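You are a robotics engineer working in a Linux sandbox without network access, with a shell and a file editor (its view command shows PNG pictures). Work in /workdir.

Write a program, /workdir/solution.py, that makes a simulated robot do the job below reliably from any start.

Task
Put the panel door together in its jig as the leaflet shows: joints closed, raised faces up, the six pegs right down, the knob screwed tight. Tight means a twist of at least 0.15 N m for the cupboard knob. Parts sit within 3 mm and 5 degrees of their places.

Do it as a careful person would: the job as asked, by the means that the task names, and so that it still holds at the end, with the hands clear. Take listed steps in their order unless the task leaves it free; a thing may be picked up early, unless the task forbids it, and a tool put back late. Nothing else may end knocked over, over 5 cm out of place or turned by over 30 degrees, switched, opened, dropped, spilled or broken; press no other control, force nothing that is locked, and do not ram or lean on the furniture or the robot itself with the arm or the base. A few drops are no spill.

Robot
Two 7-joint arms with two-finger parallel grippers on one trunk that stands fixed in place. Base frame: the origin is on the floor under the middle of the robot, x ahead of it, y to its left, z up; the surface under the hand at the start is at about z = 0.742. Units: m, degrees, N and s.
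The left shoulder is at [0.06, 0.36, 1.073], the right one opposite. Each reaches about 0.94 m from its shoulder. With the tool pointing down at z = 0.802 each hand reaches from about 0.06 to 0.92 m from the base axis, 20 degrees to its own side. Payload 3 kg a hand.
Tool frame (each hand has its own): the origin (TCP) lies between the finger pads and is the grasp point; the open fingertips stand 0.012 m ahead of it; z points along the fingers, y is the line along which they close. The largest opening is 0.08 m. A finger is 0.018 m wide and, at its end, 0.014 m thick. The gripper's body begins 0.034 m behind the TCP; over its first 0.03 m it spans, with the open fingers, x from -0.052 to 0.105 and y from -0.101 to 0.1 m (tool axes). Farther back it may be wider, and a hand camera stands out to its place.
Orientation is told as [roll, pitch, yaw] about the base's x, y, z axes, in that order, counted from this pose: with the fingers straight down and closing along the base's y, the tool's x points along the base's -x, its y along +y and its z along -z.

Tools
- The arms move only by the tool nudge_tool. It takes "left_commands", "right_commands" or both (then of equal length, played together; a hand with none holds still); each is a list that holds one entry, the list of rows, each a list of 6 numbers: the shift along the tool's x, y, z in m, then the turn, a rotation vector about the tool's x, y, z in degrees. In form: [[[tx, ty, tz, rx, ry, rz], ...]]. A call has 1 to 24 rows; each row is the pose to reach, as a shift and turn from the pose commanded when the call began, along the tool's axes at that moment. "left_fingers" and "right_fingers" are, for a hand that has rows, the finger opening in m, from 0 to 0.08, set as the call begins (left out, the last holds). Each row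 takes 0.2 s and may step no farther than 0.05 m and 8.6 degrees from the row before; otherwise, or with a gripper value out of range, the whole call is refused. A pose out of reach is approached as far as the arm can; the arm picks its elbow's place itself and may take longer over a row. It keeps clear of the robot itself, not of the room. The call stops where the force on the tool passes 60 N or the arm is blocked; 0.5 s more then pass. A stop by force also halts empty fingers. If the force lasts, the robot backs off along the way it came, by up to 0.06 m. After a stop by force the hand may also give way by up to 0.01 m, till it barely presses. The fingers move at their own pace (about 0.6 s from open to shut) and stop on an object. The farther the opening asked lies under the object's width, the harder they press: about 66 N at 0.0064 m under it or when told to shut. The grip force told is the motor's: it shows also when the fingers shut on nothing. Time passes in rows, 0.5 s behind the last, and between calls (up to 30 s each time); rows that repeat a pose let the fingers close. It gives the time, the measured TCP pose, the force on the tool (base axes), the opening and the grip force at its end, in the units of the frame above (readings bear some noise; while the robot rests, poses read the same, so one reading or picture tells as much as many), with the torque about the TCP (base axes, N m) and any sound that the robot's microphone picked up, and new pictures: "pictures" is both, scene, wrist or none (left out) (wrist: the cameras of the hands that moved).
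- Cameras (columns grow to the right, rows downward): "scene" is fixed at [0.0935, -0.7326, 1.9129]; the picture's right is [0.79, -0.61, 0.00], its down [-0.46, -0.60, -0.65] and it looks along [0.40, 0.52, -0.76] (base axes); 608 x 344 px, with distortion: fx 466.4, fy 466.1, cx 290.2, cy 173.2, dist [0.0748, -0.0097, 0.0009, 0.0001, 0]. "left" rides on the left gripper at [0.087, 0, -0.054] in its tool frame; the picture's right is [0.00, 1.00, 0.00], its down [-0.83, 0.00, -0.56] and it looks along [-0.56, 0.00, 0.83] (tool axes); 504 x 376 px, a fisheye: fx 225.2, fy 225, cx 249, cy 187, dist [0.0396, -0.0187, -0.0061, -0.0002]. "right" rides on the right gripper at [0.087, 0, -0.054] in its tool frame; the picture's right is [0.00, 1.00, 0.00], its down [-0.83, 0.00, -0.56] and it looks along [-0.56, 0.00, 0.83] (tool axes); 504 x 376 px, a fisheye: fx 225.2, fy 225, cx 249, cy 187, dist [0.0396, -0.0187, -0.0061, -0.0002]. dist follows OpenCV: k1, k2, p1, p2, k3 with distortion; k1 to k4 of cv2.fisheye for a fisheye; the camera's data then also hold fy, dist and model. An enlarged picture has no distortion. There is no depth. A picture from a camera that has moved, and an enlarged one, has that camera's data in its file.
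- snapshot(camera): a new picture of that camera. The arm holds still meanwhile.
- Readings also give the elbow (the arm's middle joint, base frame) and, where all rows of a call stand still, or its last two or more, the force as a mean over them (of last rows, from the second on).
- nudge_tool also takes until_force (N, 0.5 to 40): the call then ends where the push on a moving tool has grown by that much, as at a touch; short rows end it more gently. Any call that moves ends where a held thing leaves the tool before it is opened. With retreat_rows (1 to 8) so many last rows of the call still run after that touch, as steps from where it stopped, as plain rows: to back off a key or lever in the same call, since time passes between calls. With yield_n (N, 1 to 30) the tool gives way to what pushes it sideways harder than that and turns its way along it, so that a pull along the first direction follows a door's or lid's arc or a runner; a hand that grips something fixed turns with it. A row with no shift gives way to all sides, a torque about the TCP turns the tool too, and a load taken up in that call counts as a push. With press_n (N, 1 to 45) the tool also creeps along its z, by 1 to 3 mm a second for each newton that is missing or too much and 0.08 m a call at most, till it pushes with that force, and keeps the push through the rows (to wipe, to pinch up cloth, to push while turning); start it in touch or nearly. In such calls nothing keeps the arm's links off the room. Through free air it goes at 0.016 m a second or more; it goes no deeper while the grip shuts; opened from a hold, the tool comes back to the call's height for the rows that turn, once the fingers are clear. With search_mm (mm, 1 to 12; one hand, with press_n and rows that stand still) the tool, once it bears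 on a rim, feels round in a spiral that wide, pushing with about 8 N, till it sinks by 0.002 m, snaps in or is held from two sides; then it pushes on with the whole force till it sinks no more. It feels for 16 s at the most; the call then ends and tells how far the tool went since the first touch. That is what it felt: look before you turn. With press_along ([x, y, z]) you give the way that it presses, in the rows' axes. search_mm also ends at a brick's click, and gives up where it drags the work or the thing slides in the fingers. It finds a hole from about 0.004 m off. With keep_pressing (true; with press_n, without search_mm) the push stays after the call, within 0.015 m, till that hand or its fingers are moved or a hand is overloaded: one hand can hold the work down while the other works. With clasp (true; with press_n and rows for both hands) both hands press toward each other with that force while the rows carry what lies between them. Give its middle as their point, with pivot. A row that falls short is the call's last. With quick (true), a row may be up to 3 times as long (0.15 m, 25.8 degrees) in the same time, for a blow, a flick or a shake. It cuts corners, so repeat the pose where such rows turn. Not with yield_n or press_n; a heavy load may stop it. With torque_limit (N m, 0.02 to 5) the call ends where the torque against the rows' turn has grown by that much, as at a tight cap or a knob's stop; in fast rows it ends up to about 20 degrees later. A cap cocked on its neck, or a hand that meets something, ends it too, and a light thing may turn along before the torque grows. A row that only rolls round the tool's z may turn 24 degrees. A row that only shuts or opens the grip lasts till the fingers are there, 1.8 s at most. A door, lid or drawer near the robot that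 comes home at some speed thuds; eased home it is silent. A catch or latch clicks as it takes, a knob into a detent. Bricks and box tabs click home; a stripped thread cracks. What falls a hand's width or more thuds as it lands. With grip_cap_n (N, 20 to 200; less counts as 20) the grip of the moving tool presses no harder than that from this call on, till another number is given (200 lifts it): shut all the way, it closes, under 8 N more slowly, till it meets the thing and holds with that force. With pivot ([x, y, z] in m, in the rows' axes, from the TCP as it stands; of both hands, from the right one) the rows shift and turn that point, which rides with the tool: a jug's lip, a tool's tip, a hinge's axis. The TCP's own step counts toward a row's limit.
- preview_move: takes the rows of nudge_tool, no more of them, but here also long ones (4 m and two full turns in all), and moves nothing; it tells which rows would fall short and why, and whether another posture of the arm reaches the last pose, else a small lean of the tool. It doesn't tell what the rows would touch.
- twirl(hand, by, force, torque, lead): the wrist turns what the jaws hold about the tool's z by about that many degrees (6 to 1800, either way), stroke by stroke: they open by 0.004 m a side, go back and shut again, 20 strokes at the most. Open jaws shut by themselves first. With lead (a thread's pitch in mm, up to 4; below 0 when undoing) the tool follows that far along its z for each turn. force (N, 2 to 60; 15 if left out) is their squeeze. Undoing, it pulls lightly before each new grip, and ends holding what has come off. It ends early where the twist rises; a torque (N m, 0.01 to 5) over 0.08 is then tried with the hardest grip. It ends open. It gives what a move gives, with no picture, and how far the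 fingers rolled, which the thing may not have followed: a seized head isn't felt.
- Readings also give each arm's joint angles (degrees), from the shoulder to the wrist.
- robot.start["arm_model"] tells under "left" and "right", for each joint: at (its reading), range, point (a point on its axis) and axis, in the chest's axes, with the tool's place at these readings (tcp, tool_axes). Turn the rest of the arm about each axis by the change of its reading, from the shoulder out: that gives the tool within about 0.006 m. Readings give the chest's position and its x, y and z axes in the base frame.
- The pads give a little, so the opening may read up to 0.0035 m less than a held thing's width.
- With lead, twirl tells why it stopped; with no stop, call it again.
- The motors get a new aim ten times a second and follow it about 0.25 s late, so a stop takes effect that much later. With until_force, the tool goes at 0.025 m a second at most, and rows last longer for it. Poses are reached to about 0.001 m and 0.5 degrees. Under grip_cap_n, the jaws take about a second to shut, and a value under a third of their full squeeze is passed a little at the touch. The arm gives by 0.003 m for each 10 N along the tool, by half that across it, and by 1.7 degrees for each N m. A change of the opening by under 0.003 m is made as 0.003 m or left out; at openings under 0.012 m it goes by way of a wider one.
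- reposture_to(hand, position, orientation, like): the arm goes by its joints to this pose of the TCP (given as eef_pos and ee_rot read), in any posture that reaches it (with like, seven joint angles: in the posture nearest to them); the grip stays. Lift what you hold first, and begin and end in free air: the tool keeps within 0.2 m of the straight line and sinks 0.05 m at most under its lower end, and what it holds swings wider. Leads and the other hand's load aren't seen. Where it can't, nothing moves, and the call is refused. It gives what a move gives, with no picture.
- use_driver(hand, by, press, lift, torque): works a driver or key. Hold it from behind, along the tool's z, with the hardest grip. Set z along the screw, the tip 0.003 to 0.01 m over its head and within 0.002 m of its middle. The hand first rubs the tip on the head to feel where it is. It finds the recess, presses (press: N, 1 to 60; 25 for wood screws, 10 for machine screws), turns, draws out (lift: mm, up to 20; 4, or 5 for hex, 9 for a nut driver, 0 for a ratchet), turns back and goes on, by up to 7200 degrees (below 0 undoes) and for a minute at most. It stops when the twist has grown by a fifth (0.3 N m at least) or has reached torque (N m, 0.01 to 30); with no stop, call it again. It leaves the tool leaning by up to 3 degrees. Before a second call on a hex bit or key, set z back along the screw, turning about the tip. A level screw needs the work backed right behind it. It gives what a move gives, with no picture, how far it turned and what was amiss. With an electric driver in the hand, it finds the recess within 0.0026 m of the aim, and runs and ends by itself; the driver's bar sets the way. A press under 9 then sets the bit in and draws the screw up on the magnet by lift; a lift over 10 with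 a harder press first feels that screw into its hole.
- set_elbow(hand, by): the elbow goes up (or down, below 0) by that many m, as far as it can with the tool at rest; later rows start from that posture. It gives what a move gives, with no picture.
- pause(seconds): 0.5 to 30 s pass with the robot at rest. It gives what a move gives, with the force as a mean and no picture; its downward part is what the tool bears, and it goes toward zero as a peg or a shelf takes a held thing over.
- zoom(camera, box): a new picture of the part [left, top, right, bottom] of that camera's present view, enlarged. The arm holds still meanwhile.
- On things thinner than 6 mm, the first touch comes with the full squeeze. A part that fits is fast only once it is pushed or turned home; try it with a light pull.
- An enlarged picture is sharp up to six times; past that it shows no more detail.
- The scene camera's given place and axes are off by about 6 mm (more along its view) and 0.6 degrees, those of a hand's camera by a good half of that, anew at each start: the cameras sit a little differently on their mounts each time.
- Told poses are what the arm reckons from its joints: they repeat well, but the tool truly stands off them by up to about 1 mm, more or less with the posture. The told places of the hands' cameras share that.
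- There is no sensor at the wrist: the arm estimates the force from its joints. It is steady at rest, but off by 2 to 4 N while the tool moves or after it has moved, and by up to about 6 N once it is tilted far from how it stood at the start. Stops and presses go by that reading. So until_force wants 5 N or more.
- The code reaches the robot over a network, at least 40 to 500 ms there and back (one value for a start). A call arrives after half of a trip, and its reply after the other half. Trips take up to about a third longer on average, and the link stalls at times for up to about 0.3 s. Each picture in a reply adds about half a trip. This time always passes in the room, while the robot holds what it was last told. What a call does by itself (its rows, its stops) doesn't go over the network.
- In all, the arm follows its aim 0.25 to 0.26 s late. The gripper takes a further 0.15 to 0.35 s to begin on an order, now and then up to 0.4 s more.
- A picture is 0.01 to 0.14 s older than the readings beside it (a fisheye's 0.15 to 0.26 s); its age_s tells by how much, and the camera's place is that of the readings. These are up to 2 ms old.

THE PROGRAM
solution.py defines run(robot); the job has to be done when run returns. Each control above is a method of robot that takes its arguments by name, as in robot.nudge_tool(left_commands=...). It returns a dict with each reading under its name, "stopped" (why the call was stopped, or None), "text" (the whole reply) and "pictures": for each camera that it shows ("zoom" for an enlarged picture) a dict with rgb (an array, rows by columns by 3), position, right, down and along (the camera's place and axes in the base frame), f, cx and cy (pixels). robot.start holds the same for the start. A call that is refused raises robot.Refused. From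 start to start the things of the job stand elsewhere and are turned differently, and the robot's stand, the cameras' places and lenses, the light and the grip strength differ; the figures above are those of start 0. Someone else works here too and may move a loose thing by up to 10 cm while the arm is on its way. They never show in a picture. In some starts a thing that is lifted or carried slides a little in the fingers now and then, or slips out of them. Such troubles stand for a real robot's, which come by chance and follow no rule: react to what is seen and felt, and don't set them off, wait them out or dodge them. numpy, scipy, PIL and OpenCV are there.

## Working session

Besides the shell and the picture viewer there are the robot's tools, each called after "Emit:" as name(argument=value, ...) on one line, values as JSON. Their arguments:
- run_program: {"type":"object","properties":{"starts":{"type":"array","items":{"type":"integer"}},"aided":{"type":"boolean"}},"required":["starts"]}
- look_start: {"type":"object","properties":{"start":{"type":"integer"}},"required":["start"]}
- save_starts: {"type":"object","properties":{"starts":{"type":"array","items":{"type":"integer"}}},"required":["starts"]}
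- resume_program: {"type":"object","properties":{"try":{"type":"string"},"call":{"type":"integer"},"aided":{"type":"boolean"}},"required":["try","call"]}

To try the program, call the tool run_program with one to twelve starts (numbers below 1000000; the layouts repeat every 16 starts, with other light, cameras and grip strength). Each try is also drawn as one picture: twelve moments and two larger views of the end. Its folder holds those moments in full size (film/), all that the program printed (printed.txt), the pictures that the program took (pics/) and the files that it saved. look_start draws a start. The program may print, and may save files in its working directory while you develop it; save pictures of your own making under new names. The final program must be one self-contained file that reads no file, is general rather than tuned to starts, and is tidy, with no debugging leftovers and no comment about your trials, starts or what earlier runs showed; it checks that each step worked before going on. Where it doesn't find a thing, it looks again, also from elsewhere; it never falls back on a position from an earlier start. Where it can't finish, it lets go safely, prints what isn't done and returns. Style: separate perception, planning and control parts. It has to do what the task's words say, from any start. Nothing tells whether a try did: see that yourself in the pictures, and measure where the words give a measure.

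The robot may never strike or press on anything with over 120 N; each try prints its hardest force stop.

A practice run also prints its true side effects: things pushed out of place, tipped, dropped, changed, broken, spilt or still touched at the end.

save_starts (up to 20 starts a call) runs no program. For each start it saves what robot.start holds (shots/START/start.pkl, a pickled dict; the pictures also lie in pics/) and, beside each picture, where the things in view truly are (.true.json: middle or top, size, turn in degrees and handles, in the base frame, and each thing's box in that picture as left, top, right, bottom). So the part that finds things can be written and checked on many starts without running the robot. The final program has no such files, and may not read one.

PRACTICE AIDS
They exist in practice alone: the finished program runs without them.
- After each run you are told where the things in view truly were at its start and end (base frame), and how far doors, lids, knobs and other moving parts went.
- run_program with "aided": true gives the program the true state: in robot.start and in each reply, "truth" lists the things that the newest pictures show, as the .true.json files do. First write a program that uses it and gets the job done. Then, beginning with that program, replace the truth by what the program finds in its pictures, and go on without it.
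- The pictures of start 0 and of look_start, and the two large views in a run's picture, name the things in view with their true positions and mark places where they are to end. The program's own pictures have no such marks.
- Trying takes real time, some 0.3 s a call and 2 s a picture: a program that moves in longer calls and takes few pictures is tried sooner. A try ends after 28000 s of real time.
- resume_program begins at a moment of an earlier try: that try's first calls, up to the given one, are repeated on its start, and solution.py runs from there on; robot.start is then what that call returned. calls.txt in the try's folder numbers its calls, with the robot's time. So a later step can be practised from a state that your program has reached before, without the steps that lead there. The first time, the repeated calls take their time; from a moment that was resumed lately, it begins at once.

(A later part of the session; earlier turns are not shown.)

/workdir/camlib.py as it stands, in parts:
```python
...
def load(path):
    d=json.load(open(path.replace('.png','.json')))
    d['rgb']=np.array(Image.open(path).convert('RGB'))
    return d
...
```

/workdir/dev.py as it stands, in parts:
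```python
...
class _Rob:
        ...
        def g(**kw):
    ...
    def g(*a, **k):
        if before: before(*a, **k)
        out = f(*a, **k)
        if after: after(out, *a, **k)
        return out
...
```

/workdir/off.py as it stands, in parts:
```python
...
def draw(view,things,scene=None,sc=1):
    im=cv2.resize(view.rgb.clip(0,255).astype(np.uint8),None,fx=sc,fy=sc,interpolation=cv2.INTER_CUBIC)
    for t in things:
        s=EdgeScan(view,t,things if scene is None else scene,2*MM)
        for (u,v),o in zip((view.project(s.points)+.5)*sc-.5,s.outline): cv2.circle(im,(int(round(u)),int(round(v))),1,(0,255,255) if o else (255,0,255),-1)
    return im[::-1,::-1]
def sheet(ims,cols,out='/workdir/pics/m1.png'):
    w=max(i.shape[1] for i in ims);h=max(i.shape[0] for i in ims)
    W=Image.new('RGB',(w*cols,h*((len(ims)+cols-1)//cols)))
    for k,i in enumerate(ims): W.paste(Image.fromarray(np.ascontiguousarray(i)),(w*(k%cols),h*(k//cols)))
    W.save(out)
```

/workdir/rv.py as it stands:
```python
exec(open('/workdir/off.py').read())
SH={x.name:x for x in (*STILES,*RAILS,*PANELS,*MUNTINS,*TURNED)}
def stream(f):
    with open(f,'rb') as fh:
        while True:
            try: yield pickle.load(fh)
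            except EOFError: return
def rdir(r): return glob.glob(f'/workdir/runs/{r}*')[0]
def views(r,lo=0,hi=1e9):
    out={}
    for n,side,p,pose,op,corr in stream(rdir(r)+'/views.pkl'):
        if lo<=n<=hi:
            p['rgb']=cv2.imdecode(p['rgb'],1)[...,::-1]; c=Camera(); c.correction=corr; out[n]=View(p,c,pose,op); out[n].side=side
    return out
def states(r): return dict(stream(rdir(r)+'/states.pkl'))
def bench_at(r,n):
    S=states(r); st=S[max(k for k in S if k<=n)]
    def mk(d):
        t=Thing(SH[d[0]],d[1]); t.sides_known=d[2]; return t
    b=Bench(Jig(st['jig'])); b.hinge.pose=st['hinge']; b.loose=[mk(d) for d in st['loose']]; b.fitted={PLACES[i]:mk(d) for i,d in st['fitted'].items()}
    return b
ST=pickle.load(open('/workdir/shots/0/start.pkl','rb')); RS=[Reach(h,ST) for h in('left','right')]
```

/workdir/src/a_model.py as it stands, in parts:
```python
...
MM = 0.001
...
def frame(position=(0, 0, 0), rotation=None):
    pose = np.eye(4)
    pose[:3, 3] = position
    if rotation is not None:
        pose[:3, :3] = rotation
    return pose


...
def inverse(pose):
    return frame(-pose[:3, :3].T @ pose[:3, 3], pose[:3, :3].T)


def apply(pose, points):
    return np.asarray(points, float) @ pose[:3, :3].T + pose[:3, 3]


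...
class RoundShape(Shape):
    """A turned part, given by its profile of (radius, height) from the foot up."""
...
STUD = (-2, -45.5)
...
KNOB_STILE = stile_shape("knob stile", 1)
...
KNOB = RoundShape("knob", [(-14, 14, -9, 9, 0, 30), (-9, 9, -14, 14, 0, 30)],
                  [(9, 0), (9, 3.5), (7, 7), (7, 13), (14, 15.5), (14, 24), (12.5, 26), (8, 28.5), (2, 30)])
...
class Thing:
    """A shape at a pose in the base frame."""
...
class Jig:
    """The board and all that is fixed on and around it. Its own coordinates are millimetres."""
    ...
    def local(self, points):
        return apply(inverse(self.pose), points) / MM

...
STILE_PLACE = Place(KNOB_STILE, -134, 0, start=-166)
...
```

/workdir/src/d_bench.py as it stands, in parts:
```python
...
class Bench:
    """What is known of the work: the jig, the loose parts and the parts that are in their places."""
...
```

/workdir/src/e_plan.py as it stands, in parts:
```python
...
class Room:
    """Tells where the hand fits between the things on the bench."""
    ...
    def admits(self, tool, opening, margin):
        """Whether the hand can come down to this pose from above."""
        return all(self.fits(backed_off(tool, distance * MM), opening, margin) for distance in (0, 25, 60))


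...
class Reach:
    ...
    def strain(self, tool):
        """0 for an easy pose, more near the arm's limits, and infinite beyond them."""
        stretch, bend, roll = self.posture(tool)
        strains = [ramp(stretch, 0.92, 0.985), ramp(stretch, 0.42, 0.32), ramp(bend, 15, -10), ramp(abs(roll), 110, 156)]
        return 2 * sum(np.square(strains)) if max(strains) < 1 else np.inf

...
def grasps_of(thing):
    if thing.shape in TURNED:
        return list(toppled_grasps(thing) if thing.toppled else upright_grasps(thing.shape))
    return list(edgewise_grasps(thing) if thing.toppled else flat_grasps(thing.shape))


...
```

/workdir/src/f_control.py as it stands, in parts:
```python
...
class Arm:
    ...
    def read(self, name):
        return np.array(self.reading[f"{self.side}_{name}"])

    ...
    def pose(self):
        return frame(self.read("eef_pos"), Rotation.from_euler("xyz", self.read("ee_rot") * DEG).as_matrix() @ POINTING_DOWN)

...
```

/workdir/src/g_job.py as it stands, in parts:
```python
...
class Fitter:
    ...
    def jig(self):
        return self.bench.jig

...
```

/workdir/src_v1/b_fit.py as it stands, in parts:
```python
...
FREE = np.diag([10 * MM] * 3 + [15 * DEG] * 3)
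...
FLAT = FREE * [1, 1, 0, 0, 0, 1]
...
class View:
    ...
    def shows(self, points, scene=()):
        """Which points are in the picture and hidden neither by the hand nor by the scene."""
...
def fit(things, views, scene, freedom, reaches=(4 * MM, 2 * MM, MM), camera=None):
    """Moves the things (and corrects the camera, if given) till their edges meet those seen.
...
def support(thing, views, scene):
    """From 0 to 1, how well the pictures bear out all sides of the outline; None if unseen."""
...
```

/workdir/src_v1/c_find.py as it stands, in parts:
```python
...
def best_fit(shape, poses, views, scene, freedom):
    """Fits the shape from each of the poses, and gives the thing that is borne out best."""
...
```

Emit:
run_program(starts=[3,4,6], aided=true)

```text
start 3: the program ran to its end; ended at 748 s after 414 calls; force stops 0; side effects: none; picture: runs/015_start3/film.png
truly, at the start (base frame, m): knob stile middle [0.564, 0.082, 0.766], turned -91.0 degrees; end rail middle [0.663, 0.407, 0.761], turned 67.0 degrees; lock rail middle [0.618, 0.292, 0.761], turned -85.0 degrees; end rail middle [0.736, 0.11, 0.761], turned 150.0 degrees; short raised panel middle [0.806, -0.151, 0.76], turned -91.0 degrees; short raised panel middle [0.665, -0.161, 0.76], turned 148.0 degrees; short muntin middle [0.75, -0.045, 0.761], turned 177.0 degrees; long raised panel middle [0.859, -0.351, 0.76], turned 130.0 degrees; long raised panel middle [0.714, -0.283, 0.76], turned -91.0 degrees; long muntin middle [0.572, -0.212, 0.761], turned -79.0 degrees; drawbore peg middle [0.769, 0.427, 0.771], turned 11.0 degrees; drawbore peg middle [0.794, 0.38, 0.773], turned -91.0 degrees; drawbore peg middle [0.793, 0.338, 0.773], turned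 -91.0 degrees; drawbore peg middle [0.816, 0.468, 0.771], turned -35.0 degrees; drawbore peg middle [0.871, 0.364, 0.771], turned 102.0 degrees; drawbore peg middle [0.835, 0.338, 0.773], turned -91.0 degrees
truly, at the end (base frame, m): knob stile middle [0.685, 0.079, 0.766], turned -91.0 degrees; end rail middle [0.759, -0.052, 0.761], turned 89.0 degrees; lock rail middle [0.762, 0.098, 0.761], turned -91.0 degrees; end rail middle [0.764, 0.208, 0.761], turned -91.0 degrees; short raised panel middle [0.807, -0.151, 0.76], turned -91.0 degrees; short raised panel middle [0.665, -0.161, 0.76], turned 148.0 degrees; short muntin middle [0.599, -0.323, 0.761], turned 179.0 degrees; long raised panel middle [0.86, -0.351, 0.76], turned 130.0 degrees; long raised panel middle [0.714, -0.283, 0.76], turned -91.0 degrees; long muntin middle [0.572, -0.212, 0.761], turned -79.0 degrees; drawbore peg middle [0.687, 0.099, 0.771], turned 10.0 degrees; drawbore peg middle [0.685, -0.051, 0.771], turned -94.0 degrees; drawbore peg middle [0.836, 0.097, 0.771], turned -92.0 degrees; drawbore peg middle [0.689, 0.209, 0.771], turned -35.0 degrees; drawbore peg middle [0.838, 0.206, 0.771], turned 100.0 degrees; drawbore peg middle [0.833, -0.054, 0.771], turned -125.0 degrees
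fitted 11 calls 414 sim 748 real 746

start 4: the program ran to its end; ended at 845 s after 449 calls; force stops 0; side effects: none; picture: runs/015_start4/film.png
truly, at the start (base frame, m): knob stile middle [0.405, 0.166, 0.768], turned -84.0 degrees; end rail middle [0.521, 0.604, 0.763], turned 76.0 degrees; lock rail middle [0.458, 0.402, 0.763], turned 98.0 degrees; end rail middle [0.53, 0.262, 0.763], turned 167.0 degrees; short raised panel middle [0.676, -0.033, 0.762], turned -84.0 degrees; short raised panel middle [0.609, -0.119, 0.762], turned -90.0 degrees; short muntin middle [0.491, 0.083, 0.763], turned 34.0 degrees; long raised panel middle [0.691, -0.166, 0.762], turned -84.0 degrees; long raised panel middle [0.605, -0.27, 0.76], turned -68.0 degrees; long muntin middle [0.445, -0.174, 0.763], turned -74.0 degrees; drawbore peg middle [0.589, 0.534, 0.775], turned -84.0 degrees; drawbore peg middle [0.594, 0.492, 0.775], turned -84.0 degrees; drawbore peg middle [0.595, 0.332, 0.773], turned 69.0 degrees; drawbore peg middle [0.631, 0.538, 0.775], turned -84.0 degrees; drawbore peg middle [0.636, 0.497, 0.775], turned -84.0 degrees; drawbore peg middle [0.65, 0.382, 0.773], turned -87.0 degrees
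truly, at the end (base frame, m): knob stile middle [0.525, 0.18, 0.768], turned -84.0 degrees; end rail middle [0.615, 0.059, 0.763], turned 96.0 degrees; lock rail middle [0.599, 0.208, 0.763], turned 96.0 degrees; end rail middle [0.587, 0.317, 0.763], turned -84.0 degrees; short raised panel middle [0.676, -0.033, 0.762], turned -84.0 degrees; short raised panel middle [0.609, -0.119, 0.762], turned -90.0 degrees; short muntin middle [0.545, -0.031, 0.763], turned 6.0 degrees; long raised panel middle [0.691, -0.166, 0.762], turned -84.0 degrees; long raised panel middle [0.605, -0.271, 0.76], turned -68.0 degrees; long muntin middle [0.445, -0.174, 0.763], turned -74.0 degrees; drawbore peg middle [0.525, 0.2, 0.773], turned -73.0 degrees; drawbore peg middle [0.541, 0.05, 0.773], turned -73.0 degrees; drawbore peg middle [0.673, 0.216, 0.773], turned 75.0 degrees; drawbore peg middle [0.513, 0.309, 0.773], turned -73.0 degrees; drawbore peg middle [0.661, 0.325, 0.773], turned -76.0 degrees; drawbore peg middle [0.689, 0.067, 0.773], turned -73.0 degrees
fitted 11 calls 449 sim 845 real 949

start 6: the program ran to its end; ended at 442 s after 239 calls; force stops 0; side effects: none; picture: runs/015_start6/film.png
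truly, at the start (base frame, m): knob stile middle [0.385, 0.073, 0.758], turned 95.0 degrees; end rail middle [0.478, 0.559, 0.753], turned -83.0 degrees; lock rail middle [0.476, 0.483, 0.753], turned 88.0 degrees; end rail middle [0.429, 0.366, 0.753], turned -91.0 degrees; short raised panel middle [0.643, -0.092, 0.752], turned -87.0 degrees; short raised panel middle [0.542, -0.099, 0.752], turned -114.0 degrees; short muntin middle [0.521, 0.039, 0.753], turned 80.0 degrees; long raised panel middle [0.698, -0.212, 0.752], turned 23.0 degrees; long raised panel middle [0.543, -0.279, 0.752], turned -107.0 degrees; long muntin middle [0.424, -0.238, 0.753], turned -87.0 degrees; drawbore peg middle [0.593, 0.479, 0.765], turned -87.0 degrees; drawbore peg middle [0.595, 0.437, 0.765], turned -87.0 degrees; drawbore peg middle [0.578, 0.372, 0.763], turned -91.0 degrees; drawbore peg middle [0.601, 0.59, 0.736], turned -129.0 degrees; drawbore peg middle [0.637, 0.439, 0.765], turned -87.0 degrees; drawbore peg middle [0.639, 0.397, 0.765], turned -87.0 degrees
truly, at the end (base frame, m): knob stile middle [0.385, 0.073, 0.758], turned 95.0 degrees; end rail middle [0.478, 0.559, 0.753], turned -83.0 degrees; lock rail middle [0.582, 0.153, 0.753], turned 93.0 degrees; end rail middle [0.577, 0.263, 0.753], turned -87.0 degrees; short raised panel middle [0.643, -0.092, 0.752], turned -87.0 degrees; short raised panel middle [0.542, -0.099, 0.752], turned -114.0 degrees; short muntin middle [0.507, 0.355, 0.753], turned 93.0 degrees; long raised panel middle [0.698, -0.212, 0.752], turned 23.0 degrees; long raised panel middle [0.543, -0.279, 0.752], turned -107.0 degrees; long muntin middle [0.424, -0.238, 0.753], turned -87.0 degrees; drawbore peg middle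 [0.593, 0.479, 0.765], turned -87.0 degrees; drawbore peg middle [0.595, 0.437, 0.765], turned -87.0 degrees; drawbore peg middle [0.578, 0.372, 0.763], turned -91.0 degrees; drawbore peg middle [0.601, 0.59, 0.736], turned -129.0 degrees; drawbore peg middle [0.637, 0.439, 0.765], turned -87.0 degrees; drawbore peg middle [0.639, 0.397, 0.765], turned -87.0 degrees
   out = f(*a, **k)
  File "solution.py", line 1564, in find_groove
    self.confirm(rail, views)
    ~~~~~~~~~~~~^^^^^^^^^^^^^
  File "solution.py", line 1578, in confirm
    raise Setback(f"the {gone[-1].shape.name} was not where it had been")
<run_path>.Setback: the peg was not where it had been

fitted 2 calls 239 sim 440 real 384
```

```bash
cd /workdir; sed -n '/LINE_UP knob stile/,$p' runs/015_start3/log.txt | awk 'NR<=62' | cut -c1-330; echo ...; sed -n '/SCREW_KNOB/,$p' runs/015_start3/log.txt | cut -c1-520
```

```text
[215 392s] LINE_UP knob stile@[-255.     0.2    0. ] yaw 0.0 tilt 0 s0.94 ->(-134,0)
[215 392s]    plan ('left', [0.0, -15.0, 16.0], 'lean', -10, 'open', 50, 'goal', [-166.0, 0.6, 0.0])
[218 399s]    refit knob stile@[-254.8   -1.     0. ] yaw -0.1 tilt 0 s0.93 moved [ 0.2 -1.2  0. ] [ 0.   0.  -0.1]
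[220 404s]    feel False left [-0.1  0.3 -0.3] F [-1.3 -0.9  1.3]
[225 409s]    in hand [ 0.2  0.9 -0.2] [ 0.1  0.1 -0.1] 0.37 width 35.8
[227 413s]    feel False left [-0.1  0.  -1.1] F [ 0.  -0.9  1.9]
[232 421s]    refit knob stile@[-166.     1.3    0. ] yaw 0.0 tilt 0 s0.93 moved [0.  0.7 0. ] [0. 0. 0.]
[232 421s] PUSH_HOME knob stile@[-166.     1.3    0. ] yaw 0.0 tilt 0 s0.93 ->(-134,0)
[235 428s]    feel False left [0.1 0.4 0.1] F [0.4 0.1 1.1]
[236 430s]    feel True left [14.5  0.5 -0.7] F [-0.7 -0.8  1.7]
[241 436s]    refit end rail@[ -58.  -129.7    0. ] yaw 179.3 tilt 0 s0.49 moved [-0.   0.8  0. ] [ 0.   0.  -0.6]
[241 436s]    refit knob stile@[-142.8    1.3    0. ] yaw 0.1 tilt 0 s0.93 moved [ 3.2 -0.   0. ] [0.  0.  0.1]
[241 436s] SETBACK the knob stile did not go home
[241 436s] RECOVER 
[242 438s] FIND AGAIN []
[242 438s] PUSH_HOME knob stile@[-142.8    1.3    0. ] yaw 0.1 tilt 0 s0.93 ->(-134,0)
[245 444s]    feel False left [-0.1  0.1  0.5] F [-0.9 -0.9  1.3]
[246 446s]    feel True left [ 2.7 -0.3 -0.5] F [-1.8  0.7  1. ]
[251 451s]    refit lock rail@[-57.9  20.7   0. ] yaw -0.3 tilt 0 s0.44 moved [0. 0. 0.] [0. 0. 0.]
[251 451s]    refit end rail@[ -57.3 -130.     0. ] yaw 179.6 tilt 0 s0.48 moved [ 0.7 -0.3  0. ] [0.  0.  0.3]
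[251 451s]    refit knob stile@[-134.1    1.     0. ] yaw -0.1 tilt 0 s0.87 moved [ 0.1 -0.3  0. ] [ 0.   0.  -0.2]
[251 451s] DRIVE_PEG peg@[ 10.7 261.3   2. ] yaw 1.2 tilt 0 s0.72 ->(16,-130)
[251 451s]    plan ('left', [0.0, 0.0, 36.0], 'lean', -40, 'open', 24, 'goal', [16.0, -130.0, 8.0])
[255 461s]    refit peg@[-57.7 347.2   0. ] yaw 1.2 tilt 0 s0.91 moved [-0.6 -2.3  0. ] [ 0.  0. -0.]
[255 461s]    refit peg@[-31.3 259.3   2. ] yaw 1.2 tilt 0 s0.88 moved [-0.1 -2.1  0. ] [0. 0. 0.]
[255 461s]    refit peg@[-11.8 389.5   0. ] yaw 1.2 tilt 0 s0.86 moved [-0.6 -1.6  0. ] [ 0.  0. -0.]
[255 461s]    refit peg@[ 10.5 259.1   2. ] yaw 1.2 tilt 0 s0.93 moved [-0.2 -2.3  0. ] [ 0.  0. -0.]
[257 465s]    feel False left [0.1 0.4 0.2] F [-0.7 -0.4  1.3]
[262 472s]    in hand [ 3.  -0.   2.3] [0. 5. 0.] 0.0 width 9.0
[262 472s]    refit hinge stile@[16.5 -1.9  0. ] yaw 0.1 tilt 0 s0.85 moved [-1.5 -1.9  0. ] [0.  0.  0.1]
[264 476s]    feel False left [-0.2 -0.   0.4] F [-1.  -1.  -0.2]
[266 479s] PRESS_PEG peg@[  14.7 -131.9    0. ] yaw 0.1 tilt 0 s0.93 ->(16,-130)
[269 485s]    feel True left [-0.   0.4 -6. ] F [-1.2 -1.6  1.2]
[270 487s]     nudge_tool left {'press_n': 40} F [-13.8   5.9  38. ] 
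[270 487s]    went [ 1.7 -1.6 -0.5] [-0.7 -1.1 -0. ]
[272 489s]    feel False left [-1.4  1.6 -5.6] F [-2.9 -1.6 24.6]
[273 490s] DRIVE_PEG peg@[-31.3 259.3   2. ] yaw 1.2 tilt 0 s0.88 ->(16,20)
[273 490s]    plan ('left', [0.0, 0.0, 36.0], 'lean', 20, 'open', 24, 'goal', [14.5, 18.1, 8.0])
[277 499s]    refit peg@[-56.8 348.8   0. ] yaw 1.2 tilt 0 s0.80 moved [0.9 1.6 0. ] [0. 0. 0.]
[277 499s]    refit peg@[-31.5 260.7   2. ] yaw 1.2 tilt 0 s0.91 moved [-0.2  1.4  0. ] [0.  0.  0.1]
[279 504s]    feel False left [-0.1 -0.2  0. ] F [-0.1 -1.3  1.9]
[284 510s]    in hand [-0.5  0.4  0. ] [ 0.1 -0.8 -0. ] 0.95 width 9.0
[284 510s]    refit hinge stile@[18.1 -0.4  0. ] yaw -0.1 tilt 0 s0.79 moved [1.6 1.6 0. ] [ 0.   0.  -0.1]
[286 514s]    feel False left [ 0.4 -0.2  0.3] F [-2.4 -0.8  0.4]
[288 517s] PRESS_PEG peg@[16.2 19.6  0. ] yaw -0.1 tilt 0 s0.91 ->(16,20)
[291 522s]    feel True left [-0.8  0.1 -6.2] F [-0.5 -1.2  2.1]
[292 525s]     nudge_tool left {'press_n': 40} F [-16.8   3.4  40.1] 
[292 525s]    went [ 1.3 -0.6 -0.6] [-0.2 -0.6 -0.1]
[294 527s]    feel False left [-1.9  0.4 -5.8] F [-0.9 -0.6 25.2]
[295 528s] DRIVE_PEG peg@[ 45.6 288.3   0. ] yaw 1.1 tilt 0 s0.80 ->(16,130)
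[295 528s]    plan ('left', [0.0, 0.0, 36.0], 'lean', 20, 'open', 24, 'goal', [16.3, 129.6, 8.0])
[297 534s]     set_elbow left {'hand': 'left', 'by': 0.3} F [-1.3 -0.4  0.7] left hand out of reach, approached as far as the arm can: row 1
[297 534s]    joints [15.0, 53.0, -20.0, 73.0, 16.0, 37.0, 8.0] -> [7.0, 52.0, -9.0, 73.0, 3.0, 36.0, 16.0] [0.8 0.4 0. ] [0.2 0.  0.2]
[299 534s]    refit peg@[ 45.3 287.7   0. ] yaw 1.1 tilt 0 s0.94 moved [-0.3 -0.6  0. ] [ 0.  0. -0.]
[301 538s]    feel False left [ 0.   0.5 -0.1] F [-1.2 -0.4  2.2]
[306 544s]    in hand [-1.1  1.3 -0. ] [-0.2 -7.6  0. ] 0.99 width 8.8
[306 544s]    refit hinge stile@[17.3  0.1  0. ] yaw 0.0 tilt 0 s0.88 moved [-0.8  0.5  0. ] [0.  0.  0.1]
[308 548s]    feel False left [ 0.4  0.  -0.7] F [-2.3  0.3  2.8]
[310 551s] PRESS_PEG peg@[ 15.3 130.1   0. ] yaw 0.0 tilt 0 s0.94 ->(16,130)
[313 557s]    feel True left [-0.9  0.2 -6.3] F [-0.9  0.   1.9]
[314 559s]     nudge_tool left {'press_n': 40} F [-13.9   3.1  38.9] 
[314 559s]    went [ 1.2 -0.4 -0.5] [-0.2 -0.7 -0.1]
...
[380 667s] SCREW_KNOB knob@[ -18. -330.    0.] yaw 0.0 tilt 0 s0.90 ->(-136,-45.5)
[380 667s]    plan ('right', [0.0, 0.0, 21.0], 'lean', 0, 'open', 42, 'goal', [-136.2, -46.6, 20.0])
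[384 678s]    refit knob@[ -17.5 -330.1    0. ] yaw -0.0 tilt 0 s0.86 moved [ 0.5 -0.1  0. ] [ 0.  0. -0.]
[386 682s]    feel False left [ 0.1 -0.3 -0.7] F [ 2.3 -0.3  0.7]
[391 689s]    in hand [0.5 0.2 1. ] [0.1 0.3 0. ] 0.96 width 26.6
[391 689s]    refit knob stile@[-135.    -1.9    0. ] yaw -0.0 tilt 0 s0.92 moved [-0.7 -0.9  0. ] [ 0.   0.  -0.1]
[393 693s]    feel True left [  0.3  -0.1 -10.5] F [ 0.9  0.8 -0.3]
[394 716s]     twirl right {'hand': 'right', 'by': 720, 'force': 15, 'torque': 0.25, 'lead': 1.5} F [ 2.1 -0.5  1. ] fingers rolled: 170.0 | strokes: 2 | stopped: the grip shut on nothing
[394 716s]    joints [27.0, 53.0, 7.0, 78.0, -8.0, 50.0, -53.0] -> [24.0, 54.0, 12.0, 78.0, -13.0, 50.0, -60.0] [-1.9 -0.6 -3.4] [-0.2  0.1  9.7]
[394 716s] after twirl [-2.2 -0.5  7.1]
[397 720s]     twirl right {'hand': 'right', 'by': 720, 'force': 15, 'torque': 0.25, 'lead': 1.5} F [ 2.1 -0.5  0.9] fingers rolled: 0.0 | strokes: 0 | stopped: the jaws are shut, and hold nothing
[397 720s]    joints [24.0, 54.0, 12.0, 78.0, -13.0, 50.0, -60.0] -> [24.0, 54.0, 12.0, 78.0, -13.0, 50.0, -60.0] [0. 0. 0.] [0. 0. 0.]
[397 720s] after twirl [-2.2 -0.5  7.1]
[400 724s]     twirl right {'hand': 'right', 'by': 720, 'force': 15, 'torque': 0.25, 'lead': 1.5} F [ 2.  -0.5  1. ] fingers rolled: 0.0 | strokes: 0 | stopped: the jaws are shut, and hold nothing
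[400 724s]    joints [24.0, 54.0, 12.0, 78.0, -13.0, 50.0, -60.0] -> [24.0, 54.0, 12.0, 78.0, -13.0, 50.0, -60.0] [0. 0. 0.] [0. 0. 0.]
[400 724s] after twirl [-2.2 -0.5  7.1]
[413 746s]     set_elbow right {'hand': 'right', 'by': 0.3} F [ 1.   0.4 -0.1] right hand out of reach, approached as far as the arm can: row 1
[413 746s]    joints [4.0, -21.0, -38.0, 139.0, -15.0, 58.0, -14.0] -> [-7.0, -19.0, -28.0, 140.0, -10.0, 58.0, -18.0] [ 0.  -0.1 -0.1] [0. 0. 0.]
[414 748s]     reposture_to right {'hand': 'right', 'position': [0.42, -0.6205, 1.0532], 'orientation': [-0.1, -0.2, -9.9], 'like': [-35.86435939950699, 0.0, 0.0, 130.0, 0.0, 50.0, -25.964359399506975]} F [1.5 0.1 0.9] 
[414 748s]    joints [-7.0, -19.0, -28.0, 140.0, -10.0, 58.0, -18.0] -> [-37.0, -17.0, 1.0, 140.0, 0.0, 57.0, -26.0] [-0.2  0.2  0. ] [0. 0. 0.]
```

```bash
cd /workdir && sed -n '/PUSH_HOME knob stile/,/DRIVE_PEG/p' runs/015_start4/log.txt | cut -c1-200; sed -n '/SCREW_KNOB/,$p' runs/015_start4/log.txt | grep -v joints| cut -c1-300; grep -h "SETBACK\|search_mm" runs/015_start4/log.txt | cut -c1-300; echo; grep -h "in hand" runs/015_start4/log.txt | tail -7; echo; grep -v "feel\|plan\|in hand" runs/015_start6/log.txt | grep "found peg\|found knob@\|peg@\|SETBACK\|FIND\|GROOVE\|joints" | cut -c1-200
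```

```text
[272 434s] PUSH_HOME knob stile@[-165.6   -0.9    0. ] yaw -0.1 tilt 0 s0.92 ->(-134,0)
[275 441s]    feel False left [-0.6 -0.1  0.1] F [ 0.2 -0.3  1.7]
[276 443s]    feel True left [ 1.8 -0.5 -0.3] F [-0.5 -0.3  2.5]
[281 448s]    refit knob stile@[-133.7   -0.4    0. ] yaw 0.0 tilt 0 s0.89 moved [0.3 0.5 0. ] [0.  0.  0.1]
[281 448s] DRIVE_PEG peg@[ 12.  188.4   0. ] yaw -6.5 tilt 0 s0.85 ->(16,-130)
[411 636s] SCREW_KNOB knob@[-272.4 -237.1    0. ] yaw -6.5 tilt 0 s0.74 ->(-136,-45.5)
[411 636s]    plan ('right', [0.0, 0.0, 21.0], 'lean', 0, 'open', 42, 'goal', [-135.3, -46.2, 20.0])
[413 641s]     set_elbow left {'hand': 'left', 'by': 0.3} F [-0.6 -1.6 -0.2] left hand out of reach, approached as far as the arm can: row 1
[414 643s]     reposture_to left {'hand': 'left', 'position': [0.4203, 0.6211, 1.052], 'orientation': [-0.3, 0.1, 9.7], 'like': [-35.93741974799266, 0.0, 0.0, 130.0, 0.0, 50.0, -26.237419747992647]} F [ 0.7 -2.3  0.8] 
[416 650s]     set_elbow right {'hand': 'right', 'by': 0.3} F [1.1 0.4 1.3] right hand out of reach, approached as far as the arm can: row 1
[418 650s]    refit knob@[-272.  -237.1    0. ] yaw -6.5 tilt 0 s0.90 moved [0.4 0.  0. ] [ 0.  0. -0.]
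[420 654s]    feel False left [-0.1  0.  -0. ] F [ 0.9 -0.9  2.5]
[424 660s]     set_elbow right {'hand': 'right', 'by': 0.3} F [-0.3  0.1  0.2] right hand out of reach, approached as far as the arm can: row 1
[426 660s]    in hand [ 1.4  0.2 -0.5] [-0.1 -1.5  0. ] 0.68 width 26.4
[426 660s]    refit knob stile@[-132.8   -1.6    0. ] yaw -0.1 tilt 0 s0.81 moved [ 0.4 -0.9  0. ] [ 0.   0.  -0.2]
[428 663s]    feel True left [ -0.6  -0.7 -12.2] F [ 1.3 -1.1  2. ]
[429 715s]     twirl right {'hand': 'right', 'by': 720, 'force': 15, 'torque': 0.25, 'lead': 1.5} F [0.7 1.3 2.1] fingers rolled: 720.0 | strokes: 5
[429 715s] after twirl [-1.8  1.3 12.6]
[432 769s]     twirl right {'hand': 'right', 'by': 720, 'force': 15, 'torque': 0.25, 'lead': 1.5} F [ 1.3 -2.3  0.9] fingers rolled: 720.0 | strokes: 5
[432 769s] after twirl [-3.5  1.8 12.7]
[435 823s]     twirl right {'hand': 'right', 'by': 720, 'force': 15, 'torque': 0.25, 'lead': 1.5} F [ 0.5 -0.1  2.7] fingers rolled: 720.0 | strokes: 5
[435 823s] after twirl [-2.8  1.7 12.6]
[448 842s]     set_elbow right {'hand': 'right', 'by': 0.3} F [1.  0.8 1.1] right hand out of reach, approached as far as the arm can: row 1
[449 845s]     reposture_to right {'hand': 'right', 'position': [0.4186, -0.619, 1.0534], 'orientation': [0.0, 0.1, -10.0], 'like': [-35.84640485535785, 0.0, 0.0, 130.0, 0.0, 50.0, -25.846404855357832]} F [1.5 0.4 2.4] 
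[178 287s] SETBACK the knob stile was not where it had been
[241 382s] SETBACK the long muntin was not where it had been
[381 594s]     nudge_tool left {'press_n': 10, 'search_mm': 4} F [ 0.3 -1.   1. ] the left tool went since the first touch: [0.0003, 0.0009, -0.0093] | stopped in row 2 (left hand): it sank and bears again, or is held from two sides; the commanded pose is now the measured one

[291 461s]    in hand [ 0.5  0.8 -0.2] [-0.2 -2.3 -0. ] 0.98 width 8.7
[312 491s]    in hand [-2.   0.7 -0.4] [-0.2 -1.6 -0. ] 0.98 width 8.5
[333 520s]    in hand [-1.   0.1  0.3] [-0.1 -2.1  0. ] 0.97 width 8.9
[356 555s]    in hand [-0.1 -0.1 -0.7] [-0.  -2.8 -0. ] 0.97 width 9.0
[378 588s]    in hand [-4.4 -0.2  2.1] [  0.  -10.4   0. ] 0.94 width 9.0
[400 620s]    in hand [-2.2 -0.2 -0.2] [ 0.1 -1.6 -0. ] 0.98 width 9.0
[426 660s]    in hand [ 1.4  0.2 -0.5] [-0.1 -1.5  0. ] 0.68 width 26.4

[2 6s]    joints [-6.0, -19.0, -28.0, 139.0, -10.0, 58.0, -18.0] -> [-6.0, -19.0, -28.0, 139.0, -10.0, 58.0, -18.0] [0.1 0.4 0.1] [0. 0. 0.]
[3 8s]    joints [-6.0, -19.0, -28.0, 139.0, -10.0, 58.0, -18.0] -> [-37.0, -16.0, 1.0, 139.0, 0.0, 57.0, -26.0] [-0.1 -0.3 -0.2] [ 0.1 -0.1  0.1]
[28 61s]    joints [-10.0, 12.0, 36.0, 119.0, -4.0, 64.0, 18.0] -> [-10.0, 12.0, 36.0, 119.0, -4.0, 64.0, 18.0] [ 0.  -0.2  0.3] [ 0.  -0.1  0. ]
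[32 69s]    joints [2.0, 19.0, 28.0, 129.0, -15.0, 35.0, 82.0] -> [2.0, 19.0, 28.0, 129.0, -15.0, 35.0, 82.0] [0.2 0.  0.1] [-0.   0.  -0.1]
[36 76s]    joints [-8.0, 14.0, 29.0, 146.0, -43.0, 6.0, 33.0] -> [-8.0, 14.0, 29.0, 146.0, -42.0, 6.0, 33.0] [-0.2  0.1  0. ] [0.1 0.  0. ]
[40 82s]    joints [-5.0, 36.0, 38.0, 103.0, -23.0, 67.0, 15.0] -> [14.0, 31.0, 16.0, 104.0, -9.0, 64.0, 6.0] [-0.5  0.  -0.3] [ 0.  -0.1 -0. ]
[44 88s]    joints [-1.0, 19.0, 27.0, 130.0, -15.0, 34.0, -61.0] -> [-1.0, 19.0, 27.0, 130.0, -15.0, 35.0, -61.0] [0. 0. 0.] [0. 0. 0.]
[48 95s]    joints [-11.0, 24.0, 38.0, 124.0, -24.0, 39.0, -124.0] -> [-2.0, 22.0, 30.0, 125.0, -18.0, 38.0, -129.0] [ 0.4 -0.1 -0.5] [0. 0. 0.]
[53 105s]    joints [27.0, 23.0, 20.0, 107.0, -2.0, 64.0, 28.0] -> [27.0, 23.0, 20.0, 107.0, -2.0, 64.0, 28.0] [0.1 0.  0.1] [0. 0. 0.]
[73 135s]    joints [-11.0, -18.0, -24.0, 139.0, -9.0, 58.0, -19.0] -> [-11.0, -18.0, -24.0, 139.0, -9.0, 58.0, -19.0] [0. 0. 0.] [0. 0. 0.]
[74 137s]    joints [-11.0, -18.0, -24.0, 139.0, -9.0, 58.0, -19.0] -> [-37.0, -17.0, 1.0, 140.0, 0.0, 57.0, -26.0] [ 0.1  0.2 -0.5] [ 0.  -0.   0.1]
[76 143s]    joints [-24.0, -3.0, 44.0, 140.0, 6.0, 56.0, 8.0] -> [-24.0, -3.0, 44.0, 140.0, 6.0, 56.0, 8.0] [-0.1  0.2  0.2] [-0.  -0.1 -0. ]
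[80 148s]    joints [-37.0, -9.0, 33.0, 147.0, 5.0, 55.0, -7.0] -> [-37.0, -9.0, 33.0, 147.0, 5.0, 55.0, -7.0] [ 0.1 -0.3  0.1] [0. 0. 0.]
[87 158s]    joints [-40.0, 31.0, 23.0, 96.0, -14.0, 71.0, -3.0] -> [-20.0, 28.0, -1.0, 96.0, -2.0, 69.0, -11.0] [-0.2 -0.3  0.6] [0. 0. 0.]
[95 166s]    found peg@[-30.9 302.8   2. ] yaw -2.7 tilt 0 s0.76 
[95 166s]    found peg@[ 10.9 260.9   2. ] yaw -2.7 tilt 0 s0.73 
[95 166s]    found peg@[-30.8 344.9   2. ] yaw -2.7 tilt 0 s0.72 
[95 166s]    found knob@[-281.  -334.7    0. ] yaw -2.7 tilt 0 s0.76 
[95 166s]    found peg@[-50.8 238.1   0. ] yaw -2.7 tilt 0 s0.86 
[95 166s]    found peg@[ 11.  302.9   2. ] yaw -2.7 tilt 0 s0.70 
[95 166s]    found peg@[ -2.1 441.6  -7.2] yaw 138.6 tilt 90 s0.67 
[95 166s] GROOVE end rail@[-199.7  239.2    0. ] yaw -3.7 tilt 0 s0.82
[97 204s]    joints [-53.0, -10.0, 66.0, 159.0, -20.0, 31.0, 118.0] -> [-53.0, -10.0, 66.0, 159.0, -20.0, 31.0, 118.0] [-0.1  0.1  0. ] [0. 0. 0.]
[101 212s]    joints [-29.0, -4.0, 30.0, 162.0, 4.0, 21.0, -4.0] -> [-29.0, -4.0, 30.0, 162.0, 4.0, 21.0, -4.0] [ 0.  -0.1  0.1] [0.  0.  0.1]
[116 235s]    joints [-14.0, 21.0, 30.0, 116.0, -9.0, 61.0, 15.0] -> [-14.0, 21.0, 30.0, 116.0, -9.0, 60.0, 15.0] [-0.1  0.2  0. ] [0. 0. 0.]
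[120 241s]    joints [-14.0, 13.0, 24.0, 155.0, -22.0, 14.0, 33.0] -> [-14.0, 13.0, 24.0, 155.0, -22.0, 14.0, 33.0] [ 0.2  0.  -0.1] [0. 0. 0.]
[127 255s]    joints [-18.0, 21.0, 34.0, 116.0, -11.0, 60.0, 17.0] -> [-4.0, 19.0, 19.0, 116.0, -5.0, 60.0, 12.0] [ 0.4 -0.8  0.8] [-0.1  0.  -0.5]
[136 270s] SETBACK the fingers did not get round the lock rail
[137 271s] FIND AGAIN ['lock rail']
[177 339s]    joints [9.0, 24.0, 25.0, 124.0, -17.0, 36.0, -54.0] -> [29.0, 21.0, 5.0, 125.0, -3.0, 34.0, -64.0] [0.1 0.2 0.5] [-0.1  0.   0. ]
[190 358s] GROOVE end rail@[-141.7  430.1    0. ] yaw 4.7 tilt 0 s0.84
[193 368s]    joints [6.0, 6.0, -23.0, 146.0, -37.0, 30.0, 113.0] -> [6.0, 6.0, -23.0, 146.0, -37.0, 30.0, 113.0] [0. 0. 0.] [ 0.   0.  -0.1]
[195 368s]    refit peg@[ -2.1 441.6  -7.2] yaw 138.6 tilt 90 s0.35 moved [0. 0. 0.] [0. 0. 0.]
[195 368s] FIND AGAIN ['peg']
[207 386s]    found peg@[ -2.6 442.   -7.2] yaw 138.7 tilt 90 s0.75 
[207 386s] SETBACK the peg was not where it had been
[208 391s] FIND AGAIN []
[208 391s] GROOVE end rail@[-141.9  429.5    0. ] yaw 4.7 tilt 0 s0.57
[211 396s]    refit peg@[ -2.6 442.   -7.2] yaw 138.7 tilt 90 s0.32 moved [0. 0. 0.] [0. 0. 0.]
[211 396s] FIND AGAIN ['peg']
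[223 413s]    found peg@[ -2.5 442.   -7.2] yaw 138.7 tilt 90 s0.73 
[223 413s] SETBACK the peg was not where it had been
[224 418s] FIND AGAIN []
[224 418s] GROOVE end rail@[-142.   429.4    0. ] yaw 4.7 tilt 0 s0.55
[227 424s]    refit peg@[ -2.5 442.   -7.2] yaw 138.7 tilt 90 s0.36 moved [0. 0. 0.] [0. 0. 0.]
[227 424s] FIND AGAIN ['peg']
[239 440s]    found peg@[ -2.5 442.   -7.2] yaw 138.6 tilt 90 s0.73 
[239 440s] SETBACK the peg was not where it had been
```

```bash
cd /workdir && cat > t20.py <<'E'
exec(open('rv.py').read())
ims=[]
for r,ns in (('015_start3',(262,391,396,408,412)),('015_start4',None)):
    V=views(r,250)
    if ns is None:
        z=[n for n in V if not V[n].fisheye]; ns=[z[-6],z[-5],z[-3],z[-2],z[-1]]
    else:
        z=[n for n in V if not V[n].fisheye]; ns=[262,z[-6],z[-5],z[-2],z[-1]]
    print(ns)
    ims+=[cv2.resize(draw(V[n],[]),(380,380),interpolation=cv2.INTER_AREA) for n in ns]
sheet(ims,5)
E
python t20.py
```

```text
[262, 391, 396, 407, 410]
[426, 431, 437, 442, 445]
```

View /workdir/pics/m1.png

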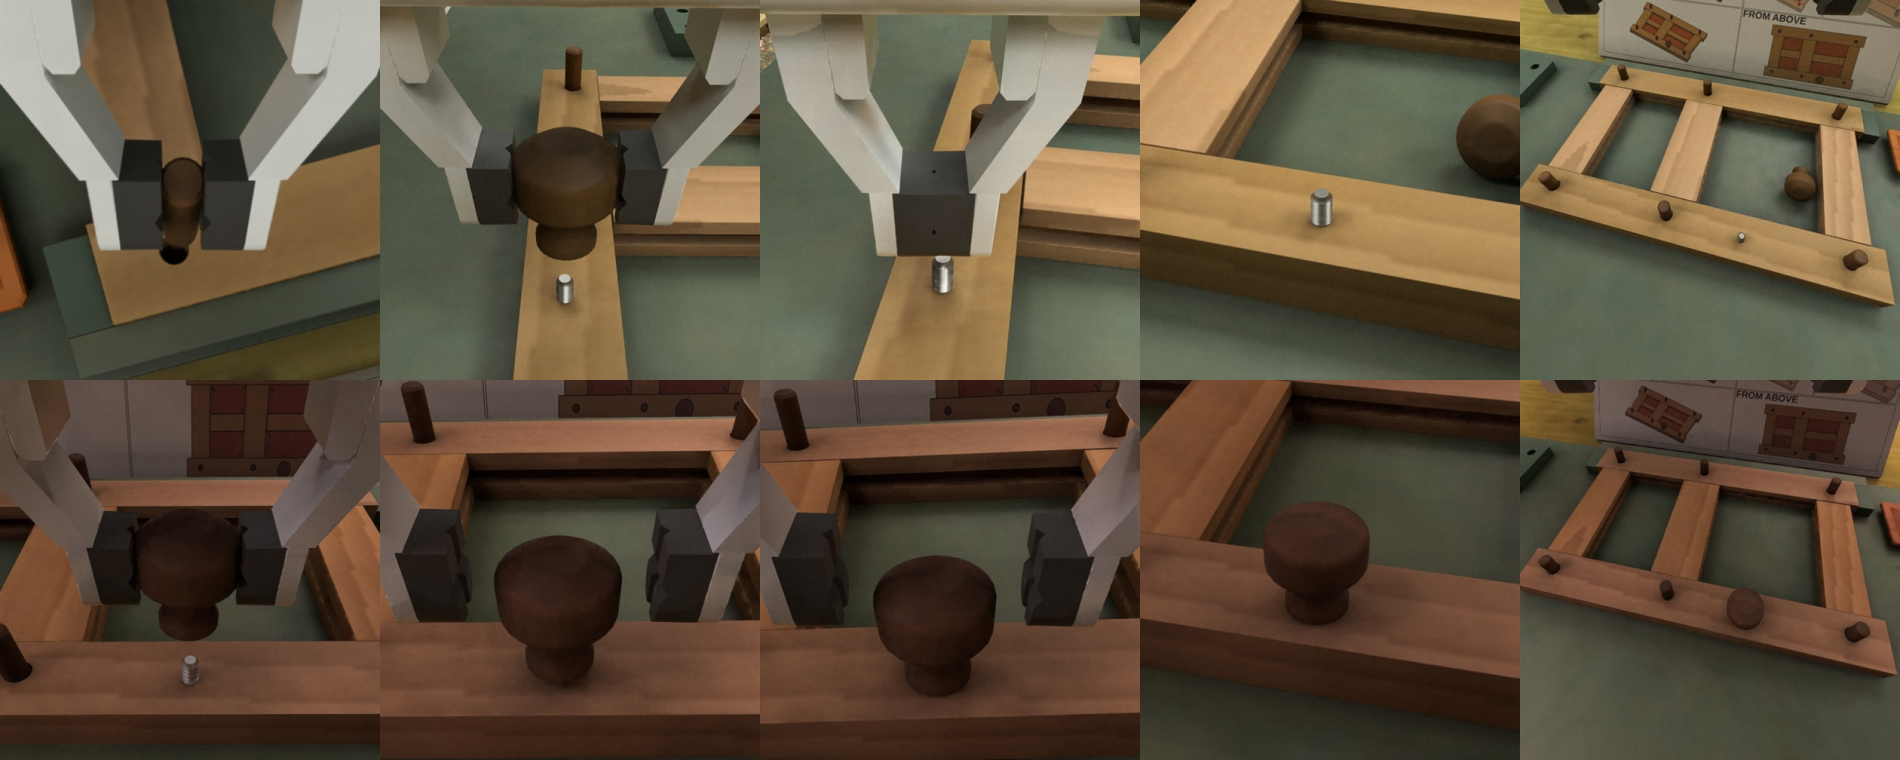

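```bash
cd /workdir && cat > t21.py <<'E'
exec(open('rv.py').read())
SD=RoundShape('stud',[(-3,3,-3,3,0,10)],[(2.5,0),(2.5,9),(1.7,10)])
for r in ('015_start3','015_start4'):
    V=views(r,200); b=bench_at(r,1e9); st=b.fitted[STILE_PLACE]
    lo=251 if '3' in r[-1] else 281
    rows=[];rhs=[]
    for n,v in V.items():
        if v.fisheye or n<lo: continue
        s=Thing(KNOB_STILE,st.pose); p=apply(s.pose,np.array([*STUD,25])*MM)
        if not v.shows(p[None])[0]: continue
        fit([s],[v,V[n-1]],[],FLAT,(4*MM,2*MM,MM,MM)); sc=support(s,[v],[]) or 0
        t=Thing(SD,s.pose@frame(np.array([*STUD,20])*MM)); fit([t],[v],[],FLAT,(2*MM,MM,.7*MM)); 
        k=None
        if n>428:
            k=best_fit(KNOB,[s.pose@frame(np.array([*STUD,20+h])*MM) for h in (0,4,8)],[v],[],FREE*[0,0,1,0,0,0])
        print(n,round(sc,2),b.jig.local(s.pose[:3,3]),'stud',apply(inverse(s.pose),t.pose[:3,3])/MM,round(support(t,[v],[]) or 0,2),'eye',apply(inverse(s.pose),v.eye).round(2),k and (apply(inverse(s.pose),k.pose[:3,3])/MM,round(k.score,2)))
E
python t21.py; grep -n "" runs/015_start6/log.txt | sed -n '/LINE_UP lock rail/,+12p' | head -32| cut -c1-220; grep -B6 -A4 "SETBACK" runs/015_start4/log.txt | grep -v "joints\|elbow" | cut -c1-200
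```

```text
251 0.88 [-134.13    0.99    0.  ] stud [ -1.27 -44.83  20.  ] 0.67 eye [-0.02  0.01  0.23] None
348 0.83 [-134.81   -0.82    0.  ] stud [ -1.19 -45.8   20.  ] 0 eye [0.   0.11 0.12] None
369 0.69 [-134.25   -1.05    0.  ] stud [ -2.18 -45.87  20.  ] 0.89 eye [0.01 0.22 0.12] None
391 0.41 [-134.94   -1.76    0.  ] stud [ -2.43 -44.36  20.  ] 0.77 eye [-0.   -0.13  0.12] None
407 0.97 [-134.33   -1.37    0.  ] stud [ -1.69 -44.54  20.  ] 0.87 eye [-0.15 -0.08  0.16] None
410 0.79 [-134.47   -1.28    0.  ] stud [ -2.45 -45.25  20.  ] 0.72 eye [-0.07 -0.03  0.26] None
281 0.91 [-133.7    -0.35    0.  ] stud [ -1.29 -44.6   20.  ] 0.77 eye [0.01 0.01 0.25] None
426 0.79 [-132.86   -1.52    0.  ] stud [ -1.72 -44.74  20.  ] 0.82 eye [-0.09 -0.05  0.12] None
431 0.57 [-133.15   -0.55    0.  ] stud [ -5.5  -46.22  20.  ] 0.42 eye [-0.08 -0.05  0.1 ] (array([ -2.  , -45.5 ,  24.65]), 0.62)
434 0.63 [-133.7    -0.11    0.  ] stud [ -0.17 -45.5   20.  ] 0.18 eye [-0.08 -0.05  0.1 ] (array([ -2. , -45.5,  22.5]), 0.54)
437 0.65 [-133.7     0.19    0.  ] stud [ -0.91 -45.25  20.  ] 0.24 eye [-0.08 -0.05  0.1 ] (array([ -2.  , -45.5 ,  20.49]), 0.74)
442 0.78 [-133.55    0.45    0.  ] stud [ -0.13 -43.84  20.  ] 0.33 eye [-0.14 -0.08  0.16] (array([ -2. , -45.5,  20.6]), 0.68)
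445 0.79 [-133.96    0.06    0.  ] stud [ -2.31 -46.14  20.  ] 0.11 eye [-0.07 -0.03  0.25] (array([ -2.  , -45.5 ,  20.21]), 0.87)
75:[129 255s] LINE_UP lock rail@[-147.7  354.2    0. ] yaw 174.9 tilt 0 s0.90 ->(-58,20)
76:[129 255s]    plan ('left', [0.0, 0.0, 15.0], 'lean', 0, 'open', 58, 'goal', [-90.0, 20.0, 0.0])
77:[132 260s]    refit lock rail@[-148.3  354.2    0. ] yaw 174.9 tilt 0 s0.87 moved [-0.6  0.   0. ] [0. 0. 0.]
78:[134 266s]    feel False left [0.8 0.5 0.8] F [-0.8 -0.9  1.5]
79:[136 270s] SETBACK the fingers did not get round the lock rail
80:[136 270s] RECOVER 
81:[137 271s] FIND AGAIN ['lock rail']
82:[149 285s]    found lock rail@[-169.1  262.9    0. ] yaw 174.6 tilt 0 s0.87 
83:[149 285s] LINE_UP lock rail@[-169.1  262.9    0. ] yaw 174.6 tilt 0 s0.87 ->(-58,20)
84:[149 285s]    plan ('left', [0.0, 0.0, 15.0], 'lean', 0, 'open', 58, 'goal', [-90.0, 20.0, 0.0])
85:[152 290s]    refit lock rail@[-169.3  262.7    0. ] yaw 174.6 tilt 0 s0.85 moved [-0.2 -0.2  0. ] [0. 0. 0.]
86:[154 296s]    feel False left [-0.3 -0.2 -0.4] F [-0.1 -0.8  0.6]
87:[159 302s]    in hand [0.1 0.2 0.5] [ 0.3 -0.1  0.1] 0.66 width 43.4
[161 262s] MOVE short muntin@[-178.8  -92.     0. ] yaw -62.4 tilt 0 s0.90
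[161 262s]    plan ('left', [0.0, 0.0, 15.0], 'lean', 0, 'open', 42, 'goal', [-168.0, -210.0, 0.0])
[165 272s]    refit knob stile@[-254.9    0.2    0. ] yaw -0.1 tilt 0 s0.08 moved [0. 0. 0.] [0. 0. 0.]
[165 272s]    refit short muntin@[-179.1  -91.7    0. ] yaw -62.2 tilt 0 s0.95 moved [-0.3  0.3  0. ] [0.  0.  0.2]
[165 272s] FIND AGAIN ['knob stile']
[178 287s]    found knob stile@[-243.   -47.7    0. ] yaw 0.0 tilt 0 s0.93 
[178 287s] SETBACK the knob stile was not where it had been
[178 287s] RECOVER 
[179 290s] FIND AGAIN []
[179 290s] PARK short muntin@[-179.1  -91.7    0. ] yaw -62.2 tilt 0 s0.95
[179 290s] MOVE short muntin@[-179.1  -91.7    0. ] yaw -62.2 tilt 0 s0.95
--
[241 382s]    found long muntin@[-253.6 -342.7    0. ] yaw 9.5 tilt 0 s0.86 
[241 382s] SETBACK the long muntin was not where it had been
[241 382s] RECOVER 
[242 386s] FIND AGAIN []
[242 386s] PUSH_HOME end rail@[ -57.5 -130.3    0. ] yaw 179.9 tilt 0 s0.81 ->(-58,-130)
```

```bash
cd /workdir && cat > t22.py <<'E'
exec(open('rv.py').read())
from PIL import ImageDraw
def plot(b,sc=0.62):
    im=Image.new('RGB',(int(1150*sc),int(520*sc)),'white'); d=ImageDraw.Draw(im)
    for t,c in [(b.jig.board,'#cfc')]+[(t,'#999') for t in b.jig.fixtures]+[(t,'#da6') for t in [b.hinge,*b.fitted.values()]]+[(t,'#c40' if t.tilt<1 else '#00f') for t in b.loose]:
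        for box in t.shape.boxes:
            P=b.jig.local(apply(t.pose,np.array(list(itertools.product(*box)))))
            h=cv2.convexHull(np.float32(np.c_[(575-P[:,1])*sc,(200-P[:,0])*sc]))[:,0]; d.polygon([tuple(p) for p in h],fill=c)
    return np.array(im)
if 't22' in sys.argv[0]:
  ims=[]
  for s in (12,13,15,2):
    J,th=pickle.load(open(f'data/bench{s}.pkl','rb')); b=Bench(Jig(J)); b.loose=[Thing(SH[n],p) for n,p in th]; ims.append(plot(b))
    for t in b.loose:
        if t.tilt>1:
            room=Room(b,t); G=grasps_of(t)
            print(s,t.shape.name,b.jig.local(t.pose[:3,3]),round(t.tilt),(t.pose[2,:3]@t.shape.across).round(2),'reach',sum(min(r.strain(t.pose@g.pose) for r in RS)<9 for g in G),'fits',sum(room.admits(t.pose@g.pose,g.width+.007,.0015) for g in G),len(G))
  sheet(ims,2)
E
python t22.py
```

```text
12 long panel [  25.87 -449.81   -3.15] 16 -0.27 reach 112 fits 92 168
12 end rail [-81.31 447.42  -3.3 ] 19 -0.32 reach 150 fits 106 168
13 end rail [ 17.07 479.29   5.94] 93 1.0 reach 16 fits 18 18
15 long panel [  59.23 -384.04   -0.88] 14 -0.21 reach 10 fits 114 168
15 peg [121.83 310.42  -7.2 ] 90 -1.0 reach 22 fits 0 28
2 end rail [-199.3   446.06   -0.53] 13 0.18 reach 136 fits 165 168
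```

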